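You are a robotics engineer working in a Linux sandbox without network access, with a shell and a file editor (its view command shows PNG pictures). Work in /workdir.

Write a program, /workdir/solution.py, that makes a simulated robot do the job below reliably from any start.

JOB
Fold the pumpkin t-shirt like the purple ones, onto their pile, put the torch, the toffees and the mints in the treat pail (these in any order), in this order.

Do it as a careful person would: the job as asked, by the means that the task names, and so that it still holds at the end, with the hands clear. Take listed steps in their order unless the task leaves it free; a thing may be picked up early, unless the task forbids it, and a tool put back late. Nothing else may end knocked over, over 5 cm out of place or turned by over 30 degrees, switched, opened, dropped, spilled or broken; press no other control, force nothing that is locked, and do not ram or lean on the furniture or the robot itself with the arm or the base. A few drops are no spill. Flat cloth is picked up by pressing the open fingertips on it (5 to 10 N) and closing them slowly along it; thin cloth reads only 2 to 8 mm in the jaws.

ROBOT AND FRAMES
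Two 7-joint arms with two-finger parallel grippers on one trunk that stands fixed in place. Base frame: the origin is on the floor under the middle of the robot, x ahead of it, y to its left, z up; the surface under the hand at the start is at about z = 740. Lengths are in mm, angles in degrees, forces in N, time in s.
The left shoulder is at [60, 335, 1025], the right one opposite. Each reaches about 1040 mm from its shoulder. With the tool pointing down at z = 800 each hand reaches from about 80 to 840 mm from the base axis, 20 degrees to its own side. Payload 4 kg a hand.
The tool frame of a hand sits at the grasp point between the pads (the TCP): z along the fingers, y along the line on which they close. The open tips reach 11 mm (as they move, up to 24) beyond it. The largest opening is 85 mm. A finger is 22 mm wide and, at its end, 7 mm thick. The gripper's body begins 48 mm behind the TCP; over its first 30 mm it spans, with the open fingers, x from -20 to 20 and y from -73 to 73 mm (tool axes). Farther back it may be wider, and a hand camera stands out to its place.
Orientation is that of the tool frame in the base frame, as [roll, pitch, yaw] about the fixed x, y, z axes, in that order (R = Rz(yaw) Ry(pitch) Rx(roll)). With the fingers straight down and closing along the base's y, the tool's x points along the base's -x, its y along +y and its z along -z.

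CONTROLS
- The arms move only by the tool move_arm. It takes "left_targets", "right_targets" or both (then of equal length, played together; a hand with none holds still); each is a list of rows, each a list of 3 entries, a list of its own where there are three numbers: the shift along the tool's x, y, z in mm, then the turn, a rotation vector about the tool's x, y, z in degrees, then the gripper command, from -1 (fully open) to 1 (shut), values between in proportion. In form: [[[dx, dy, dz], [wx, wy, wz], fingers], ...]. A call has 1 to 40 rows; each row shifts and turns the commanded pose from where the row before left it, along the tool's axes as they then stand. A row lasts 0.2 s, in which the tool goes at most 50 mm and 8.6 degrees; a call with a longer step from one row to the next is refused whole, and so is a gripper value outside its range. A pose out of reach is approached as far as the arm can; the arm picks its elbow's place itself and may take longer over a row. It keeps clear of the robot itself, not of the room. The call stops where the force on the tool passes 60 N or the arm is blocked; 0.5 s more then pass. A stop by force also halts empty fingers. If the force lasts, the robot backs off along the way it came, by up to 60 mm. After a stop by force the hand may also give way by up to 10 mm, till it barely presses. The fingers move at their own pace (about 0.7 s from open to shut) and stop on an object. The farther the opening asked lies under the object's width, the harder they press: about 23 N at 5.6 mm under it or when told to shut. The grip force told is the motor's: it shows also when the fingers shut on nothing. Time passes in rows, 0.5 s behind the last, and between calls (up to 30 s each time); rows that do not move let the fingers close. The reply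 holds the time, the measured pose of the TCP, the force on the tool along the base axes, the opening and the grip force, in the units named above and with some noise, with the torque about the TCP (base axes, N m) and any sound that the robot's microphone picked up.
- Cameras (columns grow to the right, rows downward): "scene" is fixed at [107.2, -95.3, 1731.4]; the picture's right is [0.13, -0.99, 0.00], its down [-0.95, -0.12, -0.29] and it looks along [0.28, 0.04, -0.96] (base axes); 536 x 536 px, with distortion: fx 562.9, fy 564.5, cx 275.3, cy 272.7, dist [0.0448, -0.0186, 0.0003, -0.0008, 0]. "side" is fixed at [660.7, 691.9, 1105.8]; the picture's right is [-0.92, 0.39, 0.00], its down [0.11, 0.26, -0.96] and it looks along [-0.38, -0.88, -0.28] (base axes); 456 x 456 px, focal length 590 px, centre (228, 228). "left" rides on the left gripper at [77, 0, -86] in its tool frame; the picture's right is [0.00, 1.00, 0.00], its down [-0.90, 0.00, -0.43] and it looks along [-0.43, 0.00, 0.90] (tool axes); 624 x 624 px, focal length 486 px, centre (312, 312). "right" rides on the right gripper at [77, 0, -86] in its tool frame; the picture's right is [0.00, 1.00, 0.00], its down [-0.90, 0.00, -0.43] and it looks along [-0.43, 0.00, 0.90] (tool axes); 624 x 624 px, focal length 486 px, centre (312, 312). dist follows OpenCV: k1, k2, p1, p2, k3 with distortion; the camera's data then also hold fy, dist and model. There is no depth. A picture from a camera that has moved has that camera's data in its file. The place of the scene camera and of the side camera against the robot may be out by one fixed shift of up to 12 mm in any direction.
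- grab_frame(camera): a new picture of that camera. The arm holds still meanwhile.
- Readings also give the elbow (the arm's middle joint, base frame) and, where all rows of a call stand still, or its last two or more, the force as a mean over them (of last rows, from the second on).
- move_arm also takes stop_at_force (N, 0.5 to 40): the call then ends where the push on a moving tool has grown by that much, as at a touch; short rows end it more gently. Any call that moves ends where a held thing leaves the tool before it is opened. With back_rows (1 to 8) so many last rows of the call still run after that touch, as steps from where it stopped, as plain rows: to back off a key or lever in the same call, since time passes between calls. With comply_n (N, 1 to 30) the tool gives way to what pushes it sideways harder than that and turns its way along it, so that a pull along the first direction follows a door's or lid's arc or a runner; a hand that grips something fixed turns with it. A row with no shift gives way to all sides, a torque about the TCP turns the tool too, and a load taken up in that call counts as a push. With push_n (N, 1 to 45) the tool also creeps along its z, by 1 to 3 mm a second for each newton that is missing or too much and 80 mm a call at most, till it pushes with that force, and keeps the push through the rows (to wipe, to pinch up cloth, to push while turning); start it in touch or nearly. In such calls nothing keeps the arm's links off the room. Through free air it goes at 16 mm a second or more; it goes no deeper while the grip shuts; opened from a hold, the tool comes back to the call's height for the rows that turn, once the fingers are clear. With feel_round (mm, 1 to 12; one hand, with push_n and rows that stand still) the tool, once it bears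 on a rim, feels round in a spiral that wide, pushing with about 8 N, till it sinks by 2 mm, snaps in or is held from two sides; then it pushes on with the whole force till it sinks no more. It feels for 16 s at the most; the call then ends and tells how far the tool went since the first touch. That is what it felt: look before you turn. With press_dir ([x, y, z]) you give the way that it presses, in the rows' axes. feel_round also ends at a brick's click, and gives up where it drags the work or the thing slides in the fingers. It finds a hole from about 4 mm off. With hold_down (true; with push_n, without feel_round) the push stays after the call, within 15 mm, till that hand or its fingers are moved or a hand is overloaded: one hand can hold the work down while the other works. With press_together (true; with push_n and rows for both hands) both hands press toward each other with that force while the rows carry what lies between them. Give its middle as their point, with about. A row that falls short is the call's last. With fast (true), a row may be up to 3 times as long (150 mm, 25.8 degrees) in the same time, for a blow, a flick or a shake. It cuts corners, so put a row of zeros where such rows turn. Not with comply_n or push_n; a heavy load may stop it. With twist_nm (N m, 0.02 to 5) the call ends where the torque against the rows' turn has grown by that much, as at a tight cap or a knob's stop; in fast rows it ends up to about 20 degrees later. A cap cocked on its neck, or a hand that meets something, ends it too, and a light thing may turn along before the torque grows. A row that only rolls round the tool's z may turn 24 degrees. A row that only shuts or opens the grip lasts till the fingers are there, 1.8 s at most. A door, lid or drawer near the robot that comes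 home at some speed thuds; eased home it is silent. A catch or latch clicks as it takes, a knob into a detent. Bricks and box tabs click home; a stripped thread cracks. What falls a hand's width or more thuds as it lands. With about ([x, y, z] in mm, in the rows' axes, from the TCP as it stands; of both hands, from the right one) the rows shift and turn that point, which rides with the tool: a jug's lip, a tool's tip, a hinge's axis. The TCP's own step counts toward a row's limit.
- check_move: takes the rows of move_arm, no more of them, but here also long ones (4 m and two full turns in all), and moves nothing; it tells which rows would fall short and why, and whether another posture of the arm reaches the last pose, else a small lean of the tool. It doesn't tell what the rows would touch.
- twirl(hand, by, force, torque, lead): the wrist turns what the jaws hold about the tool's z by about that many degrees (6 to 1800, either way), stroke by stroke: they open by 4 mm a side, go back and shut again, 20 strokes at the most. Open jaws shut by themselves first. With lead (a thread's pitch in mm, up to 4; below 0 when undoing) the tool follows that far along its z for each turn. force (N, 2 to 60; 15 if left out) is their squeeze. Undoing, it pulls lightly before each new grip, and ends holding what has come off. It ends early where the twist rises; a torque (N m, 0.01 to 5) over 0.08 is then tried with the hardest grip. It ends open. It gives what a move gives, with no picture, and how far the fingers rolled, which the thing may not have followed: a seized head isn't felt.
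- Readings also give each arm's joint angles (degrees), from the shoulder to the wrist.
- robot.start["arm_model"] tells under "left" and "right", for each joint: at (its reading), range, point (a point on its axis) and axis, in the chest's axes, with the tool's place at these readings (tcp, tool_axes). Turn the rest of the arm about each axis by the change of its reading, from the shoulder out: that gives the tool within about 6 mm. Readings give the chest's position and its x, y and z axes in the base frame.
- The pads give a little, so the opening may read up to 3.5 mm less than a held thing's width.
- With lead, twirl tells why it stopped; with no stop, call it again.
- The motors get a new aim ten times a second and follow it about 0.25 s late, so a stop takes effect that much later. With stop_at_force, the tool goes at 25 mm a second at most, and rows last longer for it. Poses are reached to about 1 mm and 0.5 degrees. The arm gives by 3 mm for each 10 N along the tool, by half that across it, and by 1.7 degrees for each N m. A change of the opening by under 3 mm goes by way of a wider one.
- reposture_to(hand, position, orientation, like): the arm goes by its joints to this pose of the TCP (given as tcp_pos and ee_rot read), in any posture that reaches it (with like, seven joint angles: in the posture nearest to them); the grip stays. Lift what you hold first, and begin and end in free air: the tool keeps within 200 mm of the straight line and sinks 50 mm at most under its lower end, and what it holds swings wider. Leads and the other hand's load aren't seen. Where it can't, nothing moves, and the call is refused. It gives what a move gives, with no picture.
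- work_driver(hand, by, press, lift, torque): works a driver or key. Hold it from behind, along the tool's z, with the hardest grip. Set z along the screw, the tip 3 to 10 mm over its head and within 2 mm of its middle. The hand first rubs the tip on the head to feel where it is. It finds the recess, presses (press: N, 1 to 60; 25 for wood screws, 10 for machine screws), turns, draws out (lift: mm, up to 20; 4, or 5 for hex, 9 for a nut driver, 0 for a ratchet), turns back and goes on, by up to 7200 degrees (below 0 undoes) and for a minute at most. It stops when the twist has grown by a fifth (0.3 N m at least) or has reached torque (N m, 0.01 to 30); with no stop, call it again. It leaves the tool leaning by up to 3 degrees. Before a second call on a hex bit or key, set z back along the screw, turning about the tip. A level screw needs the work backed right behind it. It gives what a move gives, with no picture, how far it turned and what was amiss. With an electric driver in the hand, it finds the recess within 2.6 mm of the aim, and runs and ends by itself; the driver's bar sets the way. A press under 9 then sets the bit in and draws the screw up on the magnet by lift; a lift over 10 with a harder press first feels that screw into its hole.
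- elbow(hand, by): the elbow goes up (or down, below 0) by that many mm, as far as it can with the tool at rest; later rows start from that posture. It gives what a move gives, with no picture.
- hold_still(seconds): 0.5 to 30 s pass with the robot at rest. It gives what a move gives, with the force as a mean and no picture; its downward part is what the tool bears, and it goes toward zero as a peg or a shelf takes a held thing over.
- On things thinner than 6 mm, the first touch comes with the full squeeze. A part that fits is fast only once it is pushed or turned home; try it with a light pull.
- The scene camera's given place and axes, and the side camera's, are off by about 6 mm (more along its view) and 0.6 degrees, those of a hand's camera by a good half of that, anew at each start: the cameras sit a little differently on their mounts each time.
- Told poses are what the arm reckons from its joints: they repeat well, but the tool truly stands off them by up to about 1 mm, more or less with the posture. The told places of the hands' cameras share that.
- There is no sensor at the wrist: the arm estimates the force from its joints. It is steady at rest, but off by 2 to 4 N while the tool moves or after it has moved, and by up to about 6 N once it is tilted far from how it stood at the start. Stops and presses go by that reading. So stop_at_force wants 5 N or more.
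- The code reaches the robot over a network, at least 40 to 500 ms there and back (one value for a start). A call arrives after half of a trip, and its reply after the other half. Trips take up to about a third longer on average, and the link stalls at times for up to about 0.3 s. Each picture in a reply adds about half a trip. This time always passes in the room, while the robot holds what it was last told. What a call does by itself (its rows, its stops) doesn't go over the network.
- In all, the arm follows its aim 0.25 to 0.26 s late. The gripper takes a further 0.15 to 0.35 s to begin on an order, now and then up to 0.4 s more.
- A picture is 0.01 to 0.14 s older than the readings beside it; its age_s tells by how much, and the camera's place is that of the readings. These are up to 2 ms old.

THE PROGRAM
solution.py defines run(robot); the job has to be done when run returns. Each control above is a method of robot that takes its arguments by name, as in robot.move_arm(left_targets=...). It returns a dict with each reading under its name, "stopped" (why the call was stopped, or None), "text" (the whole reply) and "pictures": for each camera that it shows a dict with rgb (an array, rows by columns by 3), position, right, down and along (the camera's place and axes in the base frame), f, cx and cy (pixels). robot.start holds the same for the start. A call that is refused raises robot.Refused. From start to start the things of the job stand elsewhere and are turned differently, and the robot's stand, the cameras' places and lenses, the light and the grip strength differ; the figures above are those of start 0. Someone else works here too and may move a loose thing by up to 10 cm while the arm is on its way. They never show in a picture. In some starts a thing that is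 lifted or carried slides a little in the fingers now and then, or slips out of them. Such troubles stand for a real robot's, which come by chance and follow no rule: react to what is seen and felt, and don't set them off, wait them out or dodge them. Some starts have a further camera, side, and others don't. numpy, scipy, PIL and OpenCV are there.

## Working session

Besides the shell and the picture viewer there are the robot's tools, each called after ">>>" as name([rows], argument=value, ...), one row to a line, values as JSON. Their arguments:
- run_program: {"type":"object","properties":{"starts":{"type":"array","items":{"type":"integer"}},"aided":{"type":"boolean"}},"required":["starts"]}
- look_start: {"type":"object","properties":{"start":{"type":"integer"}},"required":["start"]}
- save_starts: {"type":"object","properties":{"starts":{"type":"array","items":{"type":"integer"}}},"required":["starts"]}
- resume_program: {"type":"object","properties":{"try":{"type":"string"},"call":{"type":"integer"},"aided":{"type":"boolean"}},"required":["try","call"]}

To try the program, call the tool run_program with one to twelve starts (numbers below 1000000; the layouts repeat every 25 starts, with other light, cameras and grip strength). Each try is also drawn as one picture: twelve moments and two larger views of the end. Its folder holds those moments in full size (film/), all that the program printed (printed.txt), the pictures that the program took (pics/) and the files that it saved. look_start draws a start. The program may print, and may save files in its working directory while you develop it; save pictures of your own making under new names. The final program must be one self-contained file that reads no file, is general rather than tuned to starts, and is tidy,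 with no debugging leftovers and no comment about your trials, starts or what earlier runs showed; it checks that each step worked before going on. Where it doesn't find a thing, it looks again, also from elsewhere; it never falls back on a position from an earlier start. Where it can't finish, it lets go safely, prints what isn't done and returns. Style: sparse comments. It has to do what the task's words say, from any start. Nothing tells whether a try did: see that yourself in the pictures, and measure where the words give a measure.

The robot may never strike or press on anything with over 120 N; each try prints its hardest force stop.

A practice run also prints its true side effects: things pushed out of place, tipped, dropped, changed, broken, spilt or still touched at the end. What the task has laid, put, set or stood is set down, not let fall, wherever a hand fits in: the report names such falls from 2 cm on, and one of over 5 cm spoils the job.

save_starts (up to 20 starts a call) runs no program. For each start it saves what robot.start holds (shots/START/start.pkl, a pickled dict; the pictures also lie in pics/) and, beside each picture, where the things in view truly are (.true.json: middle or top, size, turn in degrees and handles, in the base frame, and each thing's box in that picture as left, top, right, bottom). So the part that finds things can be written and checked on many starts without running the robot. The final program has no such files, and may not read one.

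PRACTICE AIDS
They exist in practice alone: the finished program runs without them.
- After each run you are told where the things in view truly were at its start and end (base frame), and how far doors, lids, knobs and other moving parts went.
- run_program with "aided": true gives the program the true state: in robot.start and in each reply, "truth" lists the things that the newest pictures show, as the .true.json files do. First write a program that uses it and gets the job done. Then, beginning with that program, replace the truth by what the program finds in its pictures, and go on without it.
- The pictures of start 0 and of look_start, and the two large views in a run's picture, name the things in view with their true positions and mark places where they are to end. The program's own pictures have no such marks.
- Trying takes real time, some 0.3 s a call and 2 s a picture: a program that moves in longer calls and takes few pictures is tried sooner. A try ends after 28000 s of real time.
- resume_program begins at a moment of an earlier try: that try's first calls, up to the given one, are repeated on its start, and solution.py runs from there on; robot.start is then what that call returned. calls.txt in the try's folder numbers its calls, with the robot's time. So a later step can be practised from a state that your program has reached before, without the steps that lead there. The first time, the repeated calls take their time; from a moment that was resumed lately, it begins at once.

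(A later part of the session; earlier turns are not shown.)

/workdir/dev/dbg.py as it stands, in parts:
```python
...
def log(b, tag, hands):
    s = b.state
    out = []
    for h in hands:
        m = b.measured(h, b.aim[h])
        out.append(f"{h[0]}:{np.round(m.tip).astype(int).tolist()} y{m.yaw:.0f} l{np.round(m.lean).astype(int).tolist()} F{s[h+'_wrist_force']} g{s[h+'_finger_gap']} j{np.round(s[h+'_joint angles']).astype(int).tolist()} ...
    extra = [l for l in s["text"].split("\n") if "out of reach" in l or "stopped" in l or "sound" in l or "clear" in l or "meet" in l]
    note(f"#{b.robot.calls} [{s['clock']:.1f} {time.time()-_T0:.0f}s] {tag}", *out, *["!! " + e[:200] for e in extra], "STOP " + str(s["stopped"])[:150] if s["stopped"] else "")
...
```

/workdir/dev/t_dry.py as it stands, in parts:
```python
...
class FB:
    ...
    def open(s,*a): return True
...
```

View /workdir/viz/m2.png

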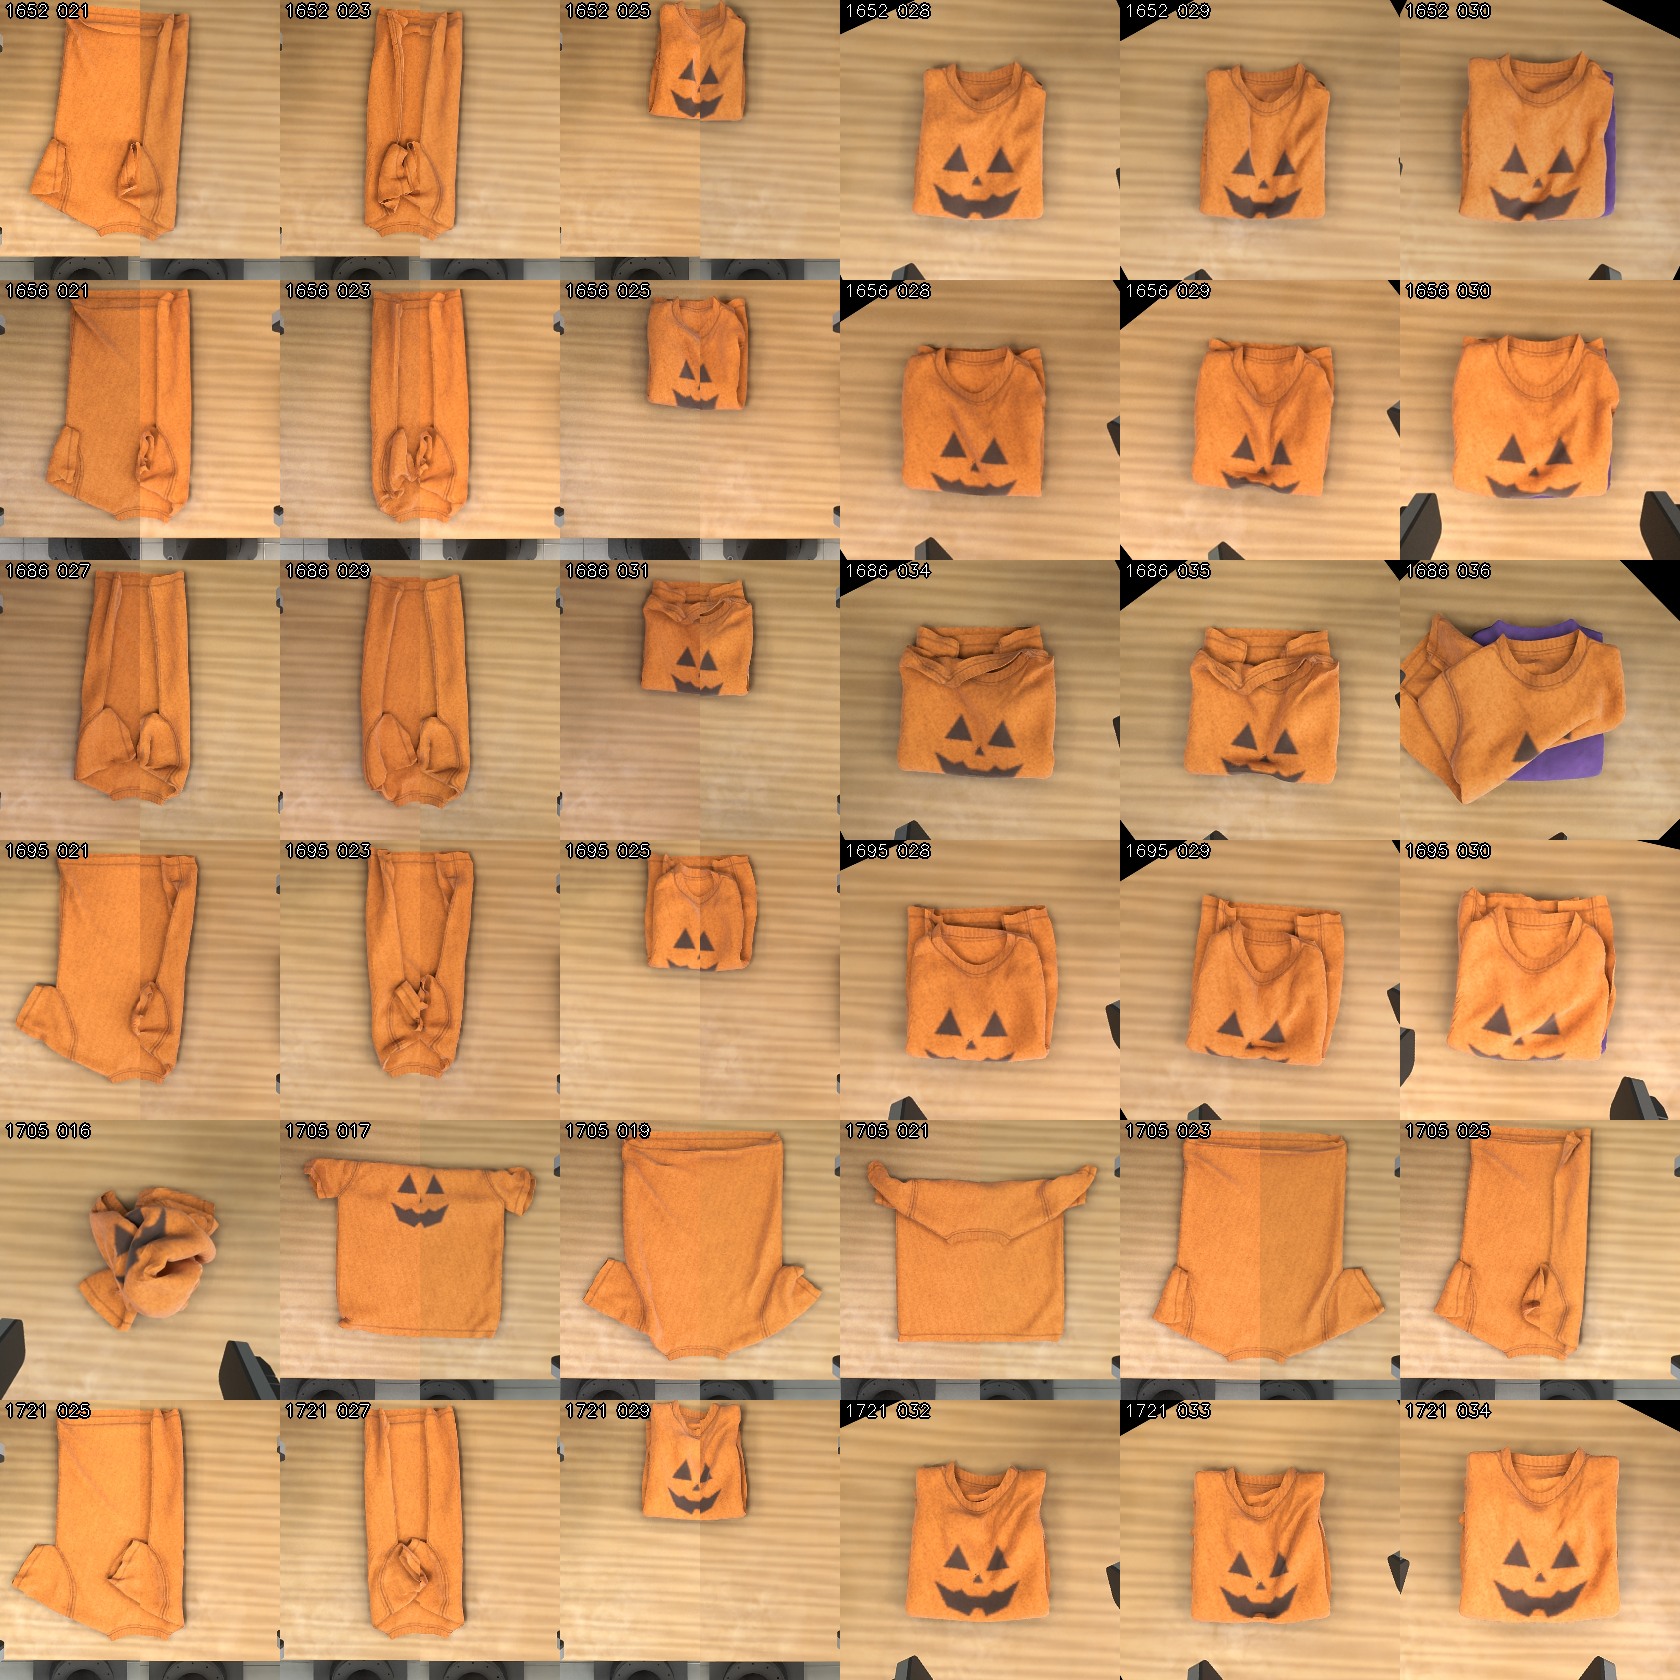

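View /workdir/viz/m.png

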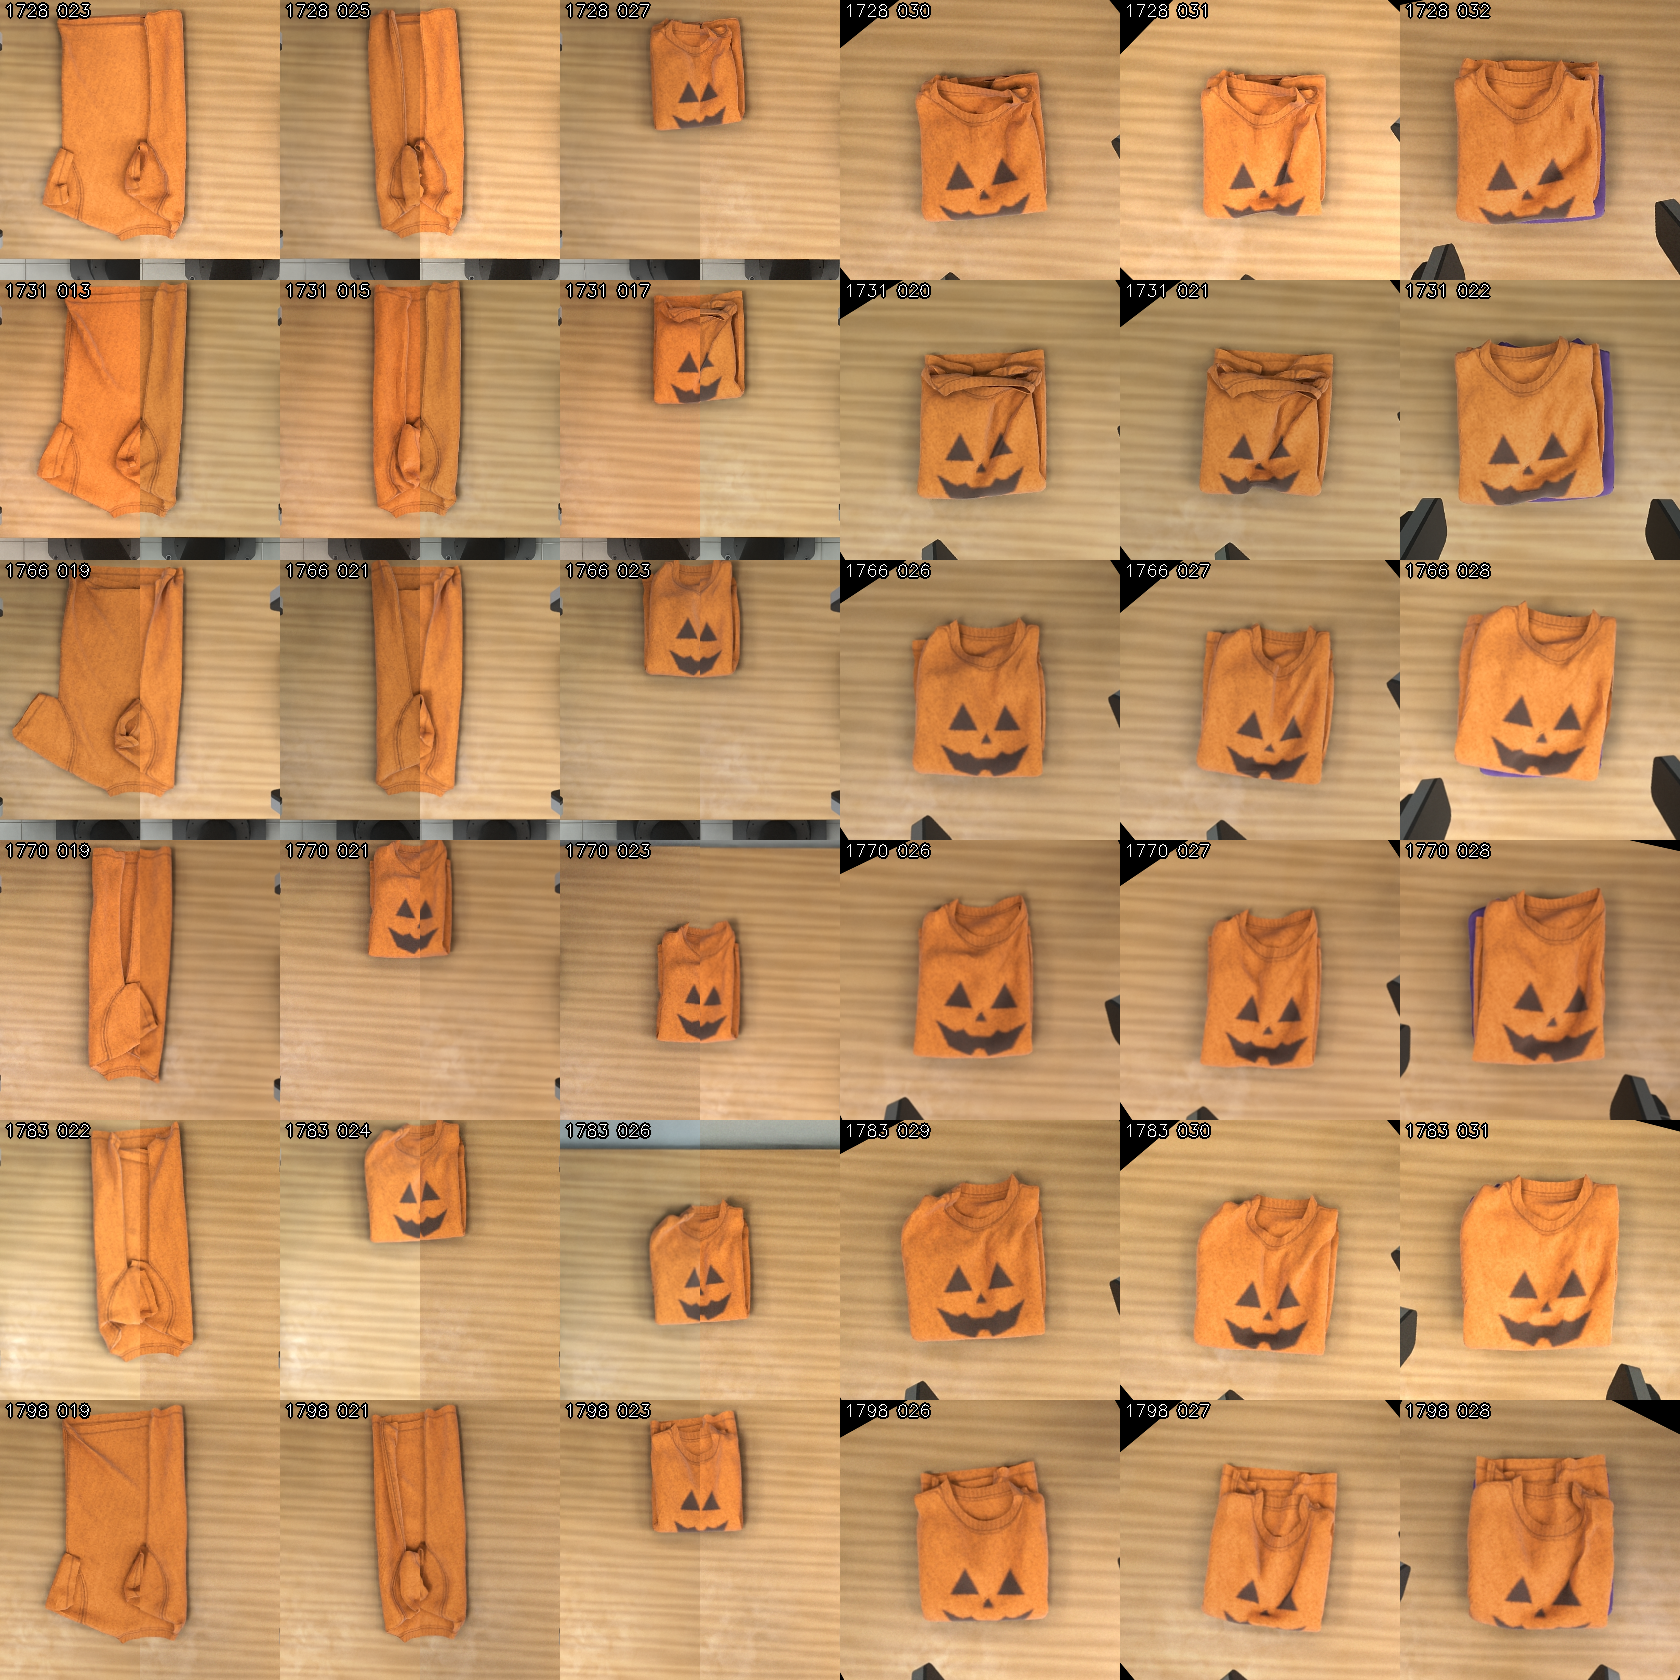

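```bash
cd /workdir; for s in 1652 1656 1695 1721 1728 1731 1766 1770 1783 1798 1686; do echo $s $(grep "SHIRT sides" runs/027_start$s/log.txt | cut -c12-50); grep -E "\] (pinch<)?fold_half" runs/027_start$s/log.txt | sed -E 's/ j\[[^]]*\]//g; s/\[[0-9.]+ [0-9]+s\] //' | cut -c1-150; grep -E "\] tow" runs/027_start$s/log.txt | sed -E 's/ j\[[^]]*\]//g; s/\[[0-9.]+ [0-9]+s\] //' | sed -n '4,5p'| cut -c1-100; done; tail -22 runs/027_start1705/log.txt | cut -c1-330
```

```text
1652 [452. 19.] a-3.6 L5..451 W95,-91 [[85
#112 pinch<fold_half<fold l:[487,86,747] y-104 l[-6,-27] F[1.0,3.8,8.9] g2.4 r:[479,-56,749] y97 l[-3,27] F[3.1,0.4,6.9] g1.7 
#114 pinch<fold_half<fold r:[478,-57,769] y96 l[-3,27] F[0.3,-0.8,-1.5] g35.7 
#115 pinch<fold_half<fold r:[484,-55,748] y97 l[-3,27] F[2.9,-0.9,9.0] g3.7 
#116 fold_half<fold l:[862,69,765] y-104 l[19,-28] F[-0.1,1.0,1.3] g2.0 r:[848,-79,764] y96 l[17,26] F[-0.5,0.4,0.6] g3.1 
#138 tow<pile_up r:[665,-65,748] y-2 l[0,10] F[1.0,-2.1,6.1] g7.1 
#139 tow<pile_up r:[652,-693,793] y0 l[4,8] F[1.6,2.0,0.7] g7.1 
1656 [347. 55.] a0.2 L3..455 W101,-92 [[92
#113 pinch<fold_half<fold l:[378,130,747] y-100 l[-4,-27] F[1.7,-1.1,11.9] g1.5 r:[383,-14,748] y101 l[-4,27] F[1.7,1.6,10.1] g1.9 
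#115 pinch<fold_half<fold l:[375,132,767] y-100 l[-4,-26] F[-0.4,-0.8,-2.1] g34.8 
#116 pinch<fold_half<fold l:[382,130,747] y-100 l[-4,-27] F[4.1,-1.3,12.3] g2.2 
#117 fold_half<fold l:[753,142,763] y-100 l[-2,-26] F[1.0,-1.5,-1.7] g2.2 r:[749,-10,761] y101 l[0,27] F[-0.4,0.6,0.1] g1.9 
#140 tow<pile_up r:[572,-10,748] y-5 l[1,10] F[-1.2,-1.9,5.5] g8.9 
#141 tow<pile_up r:[553,-407,796] y-1 l[1,10] F[-2.7,2.5,1.1] g8.5 
1695 [344. -44.] a0.3 L12..459 W95,-117 [[7
#98 pinch<fold_half<fold l:[379,13,748] y-100 l[-4,-27] F[1.8,-2.4,9.9] g1.9 r:[384,-109,747] y101 l[-4,26] F[2.1,-1.0,12.8] g2.6 
#99 fold_half<fold l:[731,9,763] y-100 l[-2,-27] F[0.4,-3.4,0.2] g1.9 r:[726,-122,763] y101 l[-5,26] F[-0.8,0.5,1.7] g2.6 
#122 tow<pile_up r:[512,-152,744] y-7 l[1,10] F[0.0,-0.6,0.8] g2.6 
#123 tow<pile_up r:[505,-526,794] y-1 l[1,10] F[0.7,1.0,-0.2] g2.6 
1721 [456. 0.] a1.2 L7..456 W97,-93 [[89,
#130 pinch<fold_half<fold l:[491,72,748] y-99 l[-4,-27] F[2.5,0.7,10.5] g1.6 r:[492,-76,748] y101 l[-5,27] F[1.1,0.5,6.1] g0.0 
#132 pinch<fold_half<fold l:[488,73,768] y-99 l[-4,-27] F[-0.9,0.5,-0.9] g35.6 r:[489,-78,768] y101 l[-5,26] F[0.0,0.3,-1.6] g34.7 
#133 pinch<fold_half<fold l:[494,71,748] y-99 l[-3,-27] F[1.2,0.8,10.1] g2.5 r:[495,-75,748] y101 l[-4,27] F[1.5,0.0,7.4] g2.5 
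#134 fold_half<fold l:[863,92,765] y-99 l[18,-26] F[-0.4,0.4,2.5] g2.5 r:[867,-67,765] y101 l[20,27] F[-1.3,2.6,0.9] g1.9 
#156 tow<pile_up r:[666,-89,748] y0 l[3,10] F[0.1,1.7,3.3] g4.3 
#157 tow<pile_up r:[654,-723,798] y0 l[7,7] F[-0.8,1.2,0.1] g4.3 
1728 [355. 149.] a2.1 L10..454 W98,-84 [[85
#120 pinch<fold_half<fold l:[385,218,748] y-98 l[-3,-27] F[2.5,-2.8,12.2] g2.7 r:[387,92,747] y103 l[-6,27] F[4.5,0.2,6.3] g0.0 
#122 pinch<fold_half<fold r:[385,91,768] y102 l[-6,27] F[2.3,0.8,-1.4] g34.8 
#123 pinch<fold_half<fold r:[392,94,749] y103 l[-5,27] F[7.2,0.6,10.4] g2.7 
#124 fold_half<fold l:[733,238,762] y-98 l[-4,-27] F[-0.4,-2.2,1.1] g2.4 r:[743,105,762] y102 l[7,27] F[1.3,1.1,-0.2] g2.4 
#147 tow<pile_up r:[551,94,747] y0 l[0,10] F[3.1,-0.4,3.3] g8.1 
#148 tow<pile_up r:[551,-299,796] y2 l[0,10] F[0.6,0.7,0.1] g7.6 
1731 [358. 64.] a-1.2 L5..465 W94,-82 [[81
#72 pinch<fold_half<fold l:[389,129,747] y-101 l[-5,-27] F[1.2,1.2,9.0] g1.9 r:[388,1,748] y99 l[-4,27] F[1.9,0.6,5.9] g0.0 
#74 pinch<fold_half<fold r:[386,0,769] y99 l[-4,26] F[-0.8,-0.8,-1.3] g34.8 
#75 pinch<fold_half<fold r:[393,2,748] y99 l[-4,27] F[1.8,-0.1,7.7] g2.4 
#76 fold_half<fold l:[754,131,764] y-101 l[-3,-27] F[-1.0,0.3,1.3] g1.9 r:[748,-4,765] y99 l[1,26] F[0.3,0.3,0.1] g2.4 
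#99 tow<pile_up r:[571,-9,748] y-3 l[1,10] F[0.5,-2.7,3.8] g7.3 
#100 tow<pile_up r:[553,-401,797] y-1 l[0,10] F[-0.4,0.3,-0.5] g6.8 
1766 [410. 110.] a-0.8 L8..466 W92,-89 [[78
#99 pinch<fold_half<fold l:[439,172,747] y-101 l[-5,-26] F[2.6,-0.3,6.8] g0.0 r:[433,49,748] y99 l[-4,27] F[0.6,0.2,5.4] g1.9 
#101 pinch<fold_half<fold l:[436,173,769] y-101 l[-5,-26] F[0.4,-0.2,-1.1] g34.8 
#102 pinch<fold_half<fold l:[442,171,747] y-101 l[-4,-26] F[1.3,-0.7,8.9] g3.1 
#103 fold_half<fold l:[823,174,762] y-101 l[10,-26] F[-0.4,-2.6,0.3] g2.9 r:[820,42,761] y99 l[18,26] F[-0.1,-1.4,-0.5] g1.9 
#125 tow<pile_up r:[600,26,747] y-4 l[1,10] F[0.1,-1.6,6.3] g6.7 
#126 tow<pile_up r:[601,-365,795] y1 l[1,10] F[0.2,0.7,1.3] g6.5 
1770 [340. -32.] a-1.9 L9..467 W91,-72 [[83
#98 pinch<fold_half<fold l:[381,34,747] y-102 l[-5,-26] F[4.0,-1.0,12.7] g0.0 r:[359,-78,748] y98 l[-3,27] F[4.2,-1.0,13.1] g0.0 
#100 pinch<fold_half<fold l:[377,35,767] y-102 l[-5,-26] F[-0.3,1.0,0.2] g34.8 r:[357,-80,768] y98 l[-3,26] F[2.0,0.7,1.0] g34.8 
#101 pinch<fold_half<fold l:[384,32,748] y-102 l[-5,-27] F[2.5,-1.0,15.3] g2.4 r:[363,-78,748] y98 l[-3,27] F[1.3,-1.0,13.3] g3.3 
#102 fold_half<fold l:[754,24,761] y-102 l[2,-27] F[0.6,-1.1,3.1] g2.4 r:[767,-99,763] y98 l[1,26] F[-0.3,1.2,2.0] g2.7 
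#128 tow<pile_up r:[515,-96,747] y-3 l[1,10] F[-0.8,-0.9,5.9] g6.3 
#129 tow<pile_up r:[505,-502,797] y-0 l[1,10] F[-0.5,1.1,0.6] g6.3 
1783 [354. -24.] a3.6 L-0..457 W99,-87 [[92
#106 pinch<fold_half<fold l:[376,51,747] y-96 l[-2,-27] F[2.6,0.6,10.9] g1.5 r:[387,-93,747] y104 l[-6,26] F[0.5,-0.3,7.3] g0.0 
#108 pinch<fold_half<fold l:[374,52,769] y-96 l[-3,-27] F[0.0,-0.4,-1.3] g35.5 r:[386,-95,770] y104 l[-6,26] F[-1.5,0.3,1.8] g34.8 
#109 pinch<fold_half<fold l:[380,50,747] y-97 l[-2,-27] F[2.4,-1.0,11.6] g2.1 r:[391,-91,747] y104 l[-6,26] F[-1.1,-0.4,8.2] g3.2 
#110 fold_half<fold l:[744,81,765] y-97 l[-3,-27] F[1.2,-3.6,0.7] g2.1 r:[746,-72,765] y104 l[-1,27] F[-0.3,0.0,4.0] g3.2 
#136 tow<pile_up r:[459,-82,748] y-4 l[1,10] F[-0.8,1.7,9.3] g6.5 
#137 tow<pile_up r:[452,-528,796] y-1 l[1,10] F[-0.4,1.2,1.3] g5.1 
1798 [342. -17.] a2.7 L7..461 W91,-85 [[82,
#98 pinch<fold_half<fold l:[370,48,748] y-98 l[-3,-27] F[1.8,-0.6,11.4] g2.0 r:[381,-77,747] y103 l[-5,27] F[4.2,0.5,10.5] g2.9 
#99 fold_half<fold l:[727,72,762] y-97 l[-4,-27] F[-0.7,-1.4,0.8] g2.0 r:[731,-65,763] y102 l[-3,26] F[-1.4,0.4,3.8] g2.3 
#122 tow<pile_up r:[457,-87,748] y-7 l[2,10] F[-0.9,0.7,10.4] g6.7 
#123 tow<pile_up r:[454,-616,796] y-0 l[1,10] F[-0.4,2.7,4.7] g4.3 
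1686 [340. -24.] a-1.4 L-0..451 W112,-104 [
#146 pinch<fold_half<fold l:[380,54,748] y-101 l[-5,-27] F[1.4,2.1,10.7] g2.4 r:[363,-104,747] y99 l[-4,27] F[1.1,0.5,10.3] g1.9 
#147 fold_half<fold l:[717,58,763] y-101 l[-5,-27] F[-0.4,1.4,1.8] g2.4 r:[725,-107,762] y99 l[-4,27] F[0.2,0.1,0.8] g1.6 
#170 tow<pile_up r:[476,-116,747] y-3 l[1,10] F[-0.2,1.2,7.2] g5.2 
#172 tow<pile_up r:[454,-827,795] y-1 l[1,10] F[0.5,0.2,2.5] g4.8 
#110 [248.2 964s] rise<look<spread l:[865,-3,909] y-85 l[29,-15] F[0.3,-0.2,-0.9] g30.1 j[13,68,-43,30,43,57,52] r:[866,-307,910] y85 l[23,14] F[1.7,-0.3,-1.6] g30.4 j[-16,67,-53,33,36,66,77] 
#111 [250.6 969s] travel<look<spread l:[651,53,1087] y-90 l[0,-25] F[0.6,0.2,0.6] g85.1 j[0,52,-60,31,24,95,58] r:[636,-364,1087] y90 l[2,26] F[1.2,0.0,-0.1] g85.1 j[-34,51,-65,38,21,102,82] 
#112 pic 23 left look<spread<fold
#113 pic 24 right look<spread<fold
SHIRT u3.1 A145 [ 453. -150.] a-2.0 L-0..450 W204,-244 [[153, 198, 176, 160, 157, 156], [-144, -235, -220, -159, -161, -161]]
#114 [255.3 976s] travel<pinch<fold_side r:[890,-300,911] y-2 l[28,0] F[-1.3,0.0,0.3] g30.1 j[-5,62,-30,35,33,59,-16] 
#115 [259.0 980s] travel<pinch<fold_side l:[555,-392,909] y-92 l[-1,-47] F[-1.9,-0.4,0.0] g30.4 j[32,74,-58,34,25,48,44] 
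#116 [266.8 1038s] pinch<fold_side<fold l:[558,-392,750] y-92 l[-1,-45] F[2.3,0.6,6.6] g2.9 j[32,87,-59,34,28,40,50] r:[891,-301,746] y-2 l[23,-1] F[1.3,0.2,3.5] g3.2 j[-4,75,-28,34,35,52,-17] 
#117 [270.7 1096s] fold_side<fold l:[564,-157,758] y-92 l[-2,-45] F[0.4,1.1,0.3] g2.6 j[-1,77,-60,77,31,28,52] r:[893,-223,759] y-2 l[31,-26] F[-0.9,-1.3,0.7] g2.9 j[18,78,-6,31,49,57,-43] 
#118 [272.6 1123s] open<release<fold_side l:[564,-157,758] y-92 l[-2,-45] F[0.4,1.3,0.2] g27.5 j[-1,77,-60,77,31,28,52] r:[893,-223,758] y-2 l[31,-26] F[0.3,-0.5,0.1] g28.2 j[18,78,-6,31,49,57,-44] 
#119 [274.1 1138s] release<fold_side<fold l:[564,-140,856] y-92 l[-2,-45] F[0.7,0.4,0.3] g27.5 j[-4,68,-64,78,27,35,50] r:[880,-213,858] y-2 l[31,-26] F[0.4,-1.1,-0.6] g28.2 j[19,69,-9,33,49,64,-40] 
#120 [275.2 1145s] rise<look<fold l:[564,-140,910] y-92 l[-2,-44] F[0.1,0.0,-0.4] g27.5 j[-4,64,-66,76,24,41,49] r:[880,-212,911] y-2 l[34,-25] F[-0.7,-1.4,-0.4] g28.2 j[19,64,-9,35,49,64,-40] 
#121 [279.7 1151s] travel<look<fold l:[650,53,1088] y-90 l[0,-25] F[-0.4,-0.6,-0.4] g85.1 j[0,53,-62,31,26,96,57] r:[636,-364,1087] y90 l[2,26] F[0.5,1.1,0.2] g85.1 j[-34,50,-59,38,16,102,84] 
#122 pic 25 left look<fold
#123 pic 26 right look<fold
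#124 [284.6 1160s] travel<pinch<fold_side l:[906,-49,910] y-2 l[50,-3] F[1.3,0.4,-0.2] g29.4 j[28,68,-14,34,52,41,-55] 
#125 [287.8 1165s] travel<pinch<fold_side SHORT r:[574,-61,955] y88 l[2,25] F[0.6,0.4,-1.0] g41.3 j[-14,44,-55,78,16,59,55] !! right hand out of reach, approached as far as the arm can: row 8 (row 8: the arm would meet the other arm; short by 26.0 mm and 0.0 degrees) 
#126 [289.3 1167s] rise<travel<pinch r:[574,-61,970] y88 l[2,25] F[-0.4,0.1,-2.4] g30.4 j[-14,44,-56,76,15,61,55] 
  REFUSED reposture_to it found no way there; nothing moved
#127 [289.3 1167s] settle<travel<pinch<fold_side r:[574,-61,970] y88 l[2,25] F[-0.4,0.1,-2.4] g30.4 j[-14,44,-56,76,15,61,55] 
#128 [290.5 1169s] travel<pinch<fold_side SHORT r:[572,-52,965] y88 l[1,25] F[-0.8,-0.8,0.6] g30.4 j[-14,45,-57,76,17,61,53] !! right hand out of reach, approached as far as the arm can: row 1 (row 1: the arm would meet the other arm; short by 31.0 mm and 0.0 degrees) 
SHIRT failed the right hand does not get to [553.  44. 910.]
```

```bash
cd /workdir; python3 - <<'E'
import glob,re
d={}
for f in glob.glob('runs/02[4-7]_*/log.txt')+glob.glob('runs/01[89]_*/log.txt')+glob.glob('runs/02[0-3]_*/log.txt'):
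    k=int(re.search(r'start(\d+)',f).group(1))%25
    t=open(f).read()
    m=re.search(r'travel<look<\S* l:\[(\d+),(-?\d+),.*? r:\[(\d+),(-?\d+)',t) or re.search(r'travel<look l:\[(\d+),(-?\d+),.*? r:\[(\d+),(-?\d+)',t)
    if m: d.setdefault(k,set()).add((round((int(m[1])+int(m[3]))/2-220,-1),round((int(m[2])+int(m[4]))/2/5)*5))
for k in sorted(d): print(k,sorted(d[k]),end='; ')
E
```

```text
0 [(330.0, -5), (350.0, -5)]; 1 [(330.0, 0)]; 2 [(430.0, -5), (440.0, -5)]; 3 [(330.0, 150), (330.0, 155), (340.0, 190)]; 4 [(430.0, 5)]; 5 [(420.0, -155), (430.0, -155)]; 6 [(330.0, 50), (330.0, 55), (330.0, 60), (330.0, 65), (340.0, 60)]; 7 [(320.0, -5)]; 8 [(320.0, -5), (320.0, 0), (340.0, 0)]; 9 [(380.0, 0)]; 10 [(330.0, -5)]; 11 [(320.0, -55), (320.0, -30), (340.0, -55)]; 12 [(320.0, 0), (340.0, -105)]; 13 [(320.0, 0)]; 14 [(330.0, -5)]; 15 [(330.0, 0)]; 16 [(380.0, 100), (380.0, 105), (400.0, 100)]; 17 [(320.0, -5)]; 18 [(430.0, -5)]; 19 [(320.0, -5)]; 20 [(320.0, -55), (320.0, -50), (330.0, -55), (330.0, -50), (340.0, -55)]; 21 [(430.0, -5), (440.0, -5)]; 22 [(330.0, -5)]; 23 [(320.0, 0), (340.0, 0)]; 
```

```bash
cd /workdir; cat dev/p2_vision.py
```

```text
# ---------------------------------------------------------------- pictures

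def project(pic, points):
    d = np.asarray(points, float) - pic["position"]
    depth = np.maximum(d @ pic["along"], 1e-3)
    x, y = d @ pic["right"] / depth, d @ pic["down"] / depth
    if pic.get("dist") is not None:
        k1, k2, _, _, k3 = pic["dist"]
        r2 = np.minimum(x * x + y * y, 1.0)
        gain = 1 + r2 * (k1 + r2 * (k2 + r2 * k3))
        x, y = x * gain, y * gain
    return np.stack([pic["f"] * x + pic["cx"], pic.get("fy", pic["f"]) * y + pic["cy"]], -1)


def on_level(pic, pixels, z):
    """Where the rays through these pixels meet the level z."""
    pixels = np.asarray(pixels, float).reshape(-1, 1, 2)
    lens = np.array([[pic["f"], 0, pic["cx"]], [0, pic.get("fy", pic["f"]), pic["cy"]], [0, 0, 1]], float)
    dist = pic.get("dist")
    flat = cv2.undistortPoints(pixels, lens, None if dist is None else np.asarray(dist, float))[:, 0]
    rays = flat[:, :1] * pic["right"] + flat[:, 1:] * pic["down"] + pic["along"]
    return (pic["position"] + rays * ((z - pic["position"][2]) / np.minimum(rays[:, 2:], -1e-3)))[:, :2]


# An open fingertip in its hand's camera: its edges in pixels from its inner corner, and that corner in mm.
FINGER_EDGES = np.array([((-28, -0.5), (-5, -0.5)), ((1.5, 8), (9.5, 50)), ((6, 78), (-6, 108))])
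FINGER_CORNER = np.array([42.6, 19.4, 116.5])


def fingertips(pic):
    """A list with the pixels of the two fingertips' corners, empty unless both are plain to see."""
    rgb = cv2.GaussianBlur(np.sqrt(pic["rgb"].astype(np.float32)), (0, 0), 1.0)
    found = []
    for side in (-1, 1):
        edges = FINGER_EDGES * [-side, 1]
        points = np.vstack([np.linspace(a, b, 10) for a, b in edges])
        across = np.repeat([unit(heading(b - a) + 90) for a, b in edges], 10, axis=0)
        usual = vec(pic["cx"], pic["cy"]) + FINGER_CORNER[:2] * [side, 1] * pic["f"] / FINGER_CORNER[2]
        corners = usual + np.mgrid[-36:36:0.5, -36:36:0.5].reshape(2, -1).T
        inner, outer = (cv2.remap(rgb, (corners[:, None] + points + k * across).astype(np.float32), None, cv2.INTER_LINEAR)
                        for k in (1.5, -1.5))
        contrast = np.sqrt(np.linalg.norm(inner - outer, axis=-1)).mean(1)
        if contrast.max() < 1.5:
            return []
        found.append(corners[contrast.argmax()])
    return [found] if abs(found[0][1] - found[1][1]) < 7 else []


def remounted(pic, tips):
    """Corrects a hand camera's place by where it sees its own fingertips."""
    c, s = unit(heading(tips[1] - tips[0]))
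    right, down = c * pic["right"] - s * pic["down"], s * pic["right"] + c * pic["down"]
    u, v = tips.mean(0) - (pic["cx"], pic["cy"])
    seen = (u * right + v * down + pic["f"] * pic["along"]) * 2 * FINGER_CORNER[0] / norm(tips[1] - tips[0])
    usual = FINGER_CORNER[1] * pic["down"] + FINGER_CORNER[2] * pic["along"]
    return {**pic, "right": right, "down": down, "position": pic["position"] + usual - seen}


def morph(mask, operation, size):
    return cv2.morphologyEx(mask.astype(np.uint8), operation, np.ones((size, size), np.uint8)) > 0


def colours(pic):
    """Masks of the picture by colour, judged against the wood so that the light cancels out."""
    if "masks" not in pic:
        rgb = cv2.GaussianBlur(pic["rgb"].astype(np.float32), (0, 0), 0.8)
        red, green, blue = np.moveaxis(np.log(rgb + 4), -1, 0)
        a, b, lit = red - green, green - blue, rgb.max(-1)
        woody = (a > 0.04) & (a < 0.37) & (b > 0.2) & (b < 0.55) & (lit > 70) & (lit < 250)
        a0, b0, lit0 = (np.median(v[woody]) for v in (a, b, lit)) if woody.mean() > 0.01 else (0.22, 0.36, 190)
        a, b = a - a0, b - b0
        masks = {
            "wood": (a > -0.24) & (a < 0.1) & (abs(b) < 0.2) & (lit > 50),
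            "shirt": (a - 0.1 * b > 0.11) & (b > -0.18) & (b > a - 0.4) & (b < a + 0.4) & (lit > 45)
            | (rgb[..., 0] > 245) & (a > -0.08) & (b > 0.16) & (b < 0.48),
            "print": (lit < 0.68 * lit0) & (a < 0.15) & (b < -0.05) & (b > -0.5),
            "pile": (b < -0.55) & (a > -0.12) & (lit > 35),
            "pail": (a < -0.3) & (b > 0.1) & (lit > 20),
            "torch": (b > 0.5) & (a > -0.24) & (a < 0.15) & (lit > 60),
            "toffees": (a < -0.28) & (b < -0.56) & (lit > 40),
            "mints": (a > 0.17) & (b < a - 0.44) & (b > -0.5) & (b < 0.25) & (lit > 50),
        }
        masks = {name: morph(m, cv2.MORPH_OPEN, 2 if name in ("mints", "toffees") else 3) for name, m in masks.items()}
        glare, _ = ndimage.label((b < -0.2) & (lit > 0.85 * lit0))
        small = np.bincount(glare.ravel()) < 12000
        for name in ("mints", "toffees"):
            touching = np.bincount(glare[morph(masks[name], cv2.MORPH_DILATE, 3)], minlength=len(small)) > 5
            masks[name] |= (small & touching)[glare]
        pic["masks"] = masks
    return pic["masks"]


def blobs(mask, least=30):
    """The connected patches of a mask, largest first."""
    count, labels, stats, _ = cv2.connectedComponentsWithStats(mask.astype(np.uint8))
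    order = sorted(range(1, count), key=lambda i: -stats[i, cv2.CC_STAT_AREA])
    return [labels == i for i in order[:3] if stats[i, cv2.CC_STAT_AREA] >= least]


def contour(mask):
    found, _ = cv2.findContours(mask.astype(np.uint8), cv2.RETR_EXTERNAL, cv2.CHAIN_APPROX_NONE)
    return max(found, key=cv2.contourArea)[:, 0].astype(float)


def from_above(pics, name, centre, z, half=340):
    """A mask laid out on the level z at 1 mm a cell; of two pictures, each gives its own side."""
    x, y = np.meshgrid(centre[0] + np.arange(-half, half), centre[1] + np.arange(-half, half))
    grid = np.stack([x, y, np.full_like(x, z)], -1)
    layers = [cv2.remap(colours(pic)[name].astype(np.float32), project(pic, grid).astype(np.float32), None,
                        cv2.INTER_LINEAR) > 0.5 for pic in pics]
    return np.where(y > centre[1], layers[0], layers[-1])


Cloth = namedtuple("Cloth", "outline area printed")


def cloth_in(pics, centre, z, half=340):
    """The shirt's outline and area, and how much of its print shows."""
    orange, dark = (from_above(pics, name, centre, z, half) for name in ("shirt", "print"))
    patches = blobs(morph(orange, cv2.MORPH_CLOSE, 5), 4000)
    if not patches:
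        return None
    shirt = ndimage.binary_fill_holes(patches[0] | (dark & morph(patches[0], cv2.MORPH_CLOSE, 45)))
    shirt = blobs(morph(shirt, cv2.MORPH_OPEN, 3))[0]
    return Cloth(contour(shirt) + centre[:2] - half, shirt.sum(), (dark & morph(shirt, cv2.MORPH_ERODE, 9)).sum())


def rings(*parts):
    return np.array([vec(r * unit(a), z) for r, z in parts for a in range(0, 360, 10)])


def rolled(points, radius):
    """A round shape laid on its side, with its axis along x."""
    return points[:, ::-1] + (-points[:, 2].max() / 2, 0, radius)


def brick(*size):
    return np.array(list(itertools.product((-0.5, 0.5), (-0.5, 0.5), (0, 1)))) * size


# A grip: the width between the pads, the fingertips' height, the hand's yaw on the thing (None: any), its place along it.
Grip = namedtuple("Grip", "width z yaw along", defaults=(None, 0.0))
Shape = namedtuple("Shape", "points grips turns", defaults=((), (0,)))
PAIL_FLOOR, PAIL_RIM, PAIL_RADIUS, PILE_HEIGHT = 4.0, 100.0, 75.0, 42.0
TIN, TORCH, HALF_TURN = rings((24, 0), (24, 30)), rings((20, 0), (20, 22), (14.5, 85)), (0, 45, 90, 135)
SHAPES = {
    "toffees": [Shape(TIN, [Grip(48, 9)]), Shape(rolled(TIN, 24), [Grip(30, 18, 90)], HALF_TURN)],
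    "mints": [Shape(brick(55, 36, 24), [Grip(36, 7, 0), Grip(55, 7, 90)], HALF_TURN),
              Shape(brick(55, 24, 36), [Grip(24, 12, 0), Grip(55, 12, 90)], HALF_TURN),
              Shape(brick(36, 24, 55), [Grip(24, 30, 0), Grip(36, 30, 90)], HALF_TURN)],
    "torch": [Shape(TORCH, [Grip(29, 64)]), Shape(rolled(TORCH, 20), [Grip(40, 8, 0, -33)], range(0, 360, 60))],
    "pail": [Shape(rings((65, 0), (PAIL_RADIUS, PAIL_RIM)))],
    "pile": [Shape(brick(222, 184, 38))],
}
WAYS = np.array([unit(a) for a in range(0, 360, 15)])


class Thing(namedtuple("Thing", "place turn shape trust")):
    """trust: 0 for a glimpse, 1 from a fixed camera, 2 from a hand's."""

    @property
    def radius(self):
        return np.linalg.norm(self.shape.points[:, :2], axis=1).max()

    @property
    def height(self):
        return self.shape.points[:, 2].max()


def find(pic, name):
    """Fits the thing's shapes to those parts of its silhouette that stand free."""
    masks = colours(pic)
    ground = np.pad(np.any([m for key, m in masks.items() if key != "print"], 0), 8)
    for patch in blobs(morph(masks[name], cv2.MORPH_CLOSE, 9)):
        edge = contour(patch)
        usual = SHAPES[name][0]
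        middle = on_level(pic, edge.mean(0), TABLE + usual.points[:, 2].mean())[0]
        scale = norm(pic["position"] - vec(middle, TABLE)) / pic["f"]
        share = patch.sum() * scale ** 2 / np.prod(np.ptp(usual.points[:, :2], axis=0))
        if not (0.2 < share < 6 and 150 < middle[0] < 1200):
            continue
        extent = edge @ WAYS.T
        u, v = np.round(edge[extent.argmax(0)] + 6 * WAYS).astype(int).T + 8
        free = ground[v, u]
        if free.sum() < 10:
            return Thing(middle, 0.0, usual, 0)

        def misfit(q, shape):
            points = Rot.from_euler("z", q[2], degrees=True).apply(shape.points) + vec(q[:2], TABLE)
            gaps = (project(pic, points) @ WAYS.T).max(0) - extent.max(0) - q[3]
            return vec(gaps[free], q[3] - 1.0)

        shapes = SHAPES[name] if pic["hand"] and free.sum() >= 18 and scale < 0.9 else [usual]
        fits = [(optimize.least_squares(misfit, vec(middle, turn, 1), loss="soft_l1", args=(shape,), max_nfev=25), shape)
                for shape in shapes for turn in shape.turns]
        best, shape = min(fits, key=lambda f: f[0].cost * (1 if f[1] is usual else 2.5))
        sound = np.percentile(abs(best.fun), 80) * scale < (9.0 if name == "pile" else 3.5)
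        return Thing(best.x[:2] if sound else middle, best.x[2], shape, sound * (1 + pic["hand"]))
    return None


def rim_in(pic, guess):
    """The middle of the pail from the part of its rim that a camera right over it sees."""
    masks = colours(pic)
    green = morph(masks["pail"], cv2.MORPH_CLOSE, 7)
    v, u = np.nonzero(green & ~morph(green, cv2.MORPH_ERODE, 3) & morph(masks["wood"], cv2.MORPH_DILATE, 11))
    if len(u) < 200:
        return None
    edge = on_level(pic, np.c_[u, v], TABLE + PAIL_RIM - 1)
    fit = optimize.least_squares(lambda c: np.linalg.norm(edge - c, axis=1) - PAIL_RADIUS, guess, loss="cauchy", f_scale=2.0)
    on_rim = edge[abs(fit.fun) < 2.5] - fit.x
    return fit.x if len(on_rim) > 0.5 * len(edge) and norm(on_rim.mean(0)) < 0.93 * PAIL_RADIUS else None
```

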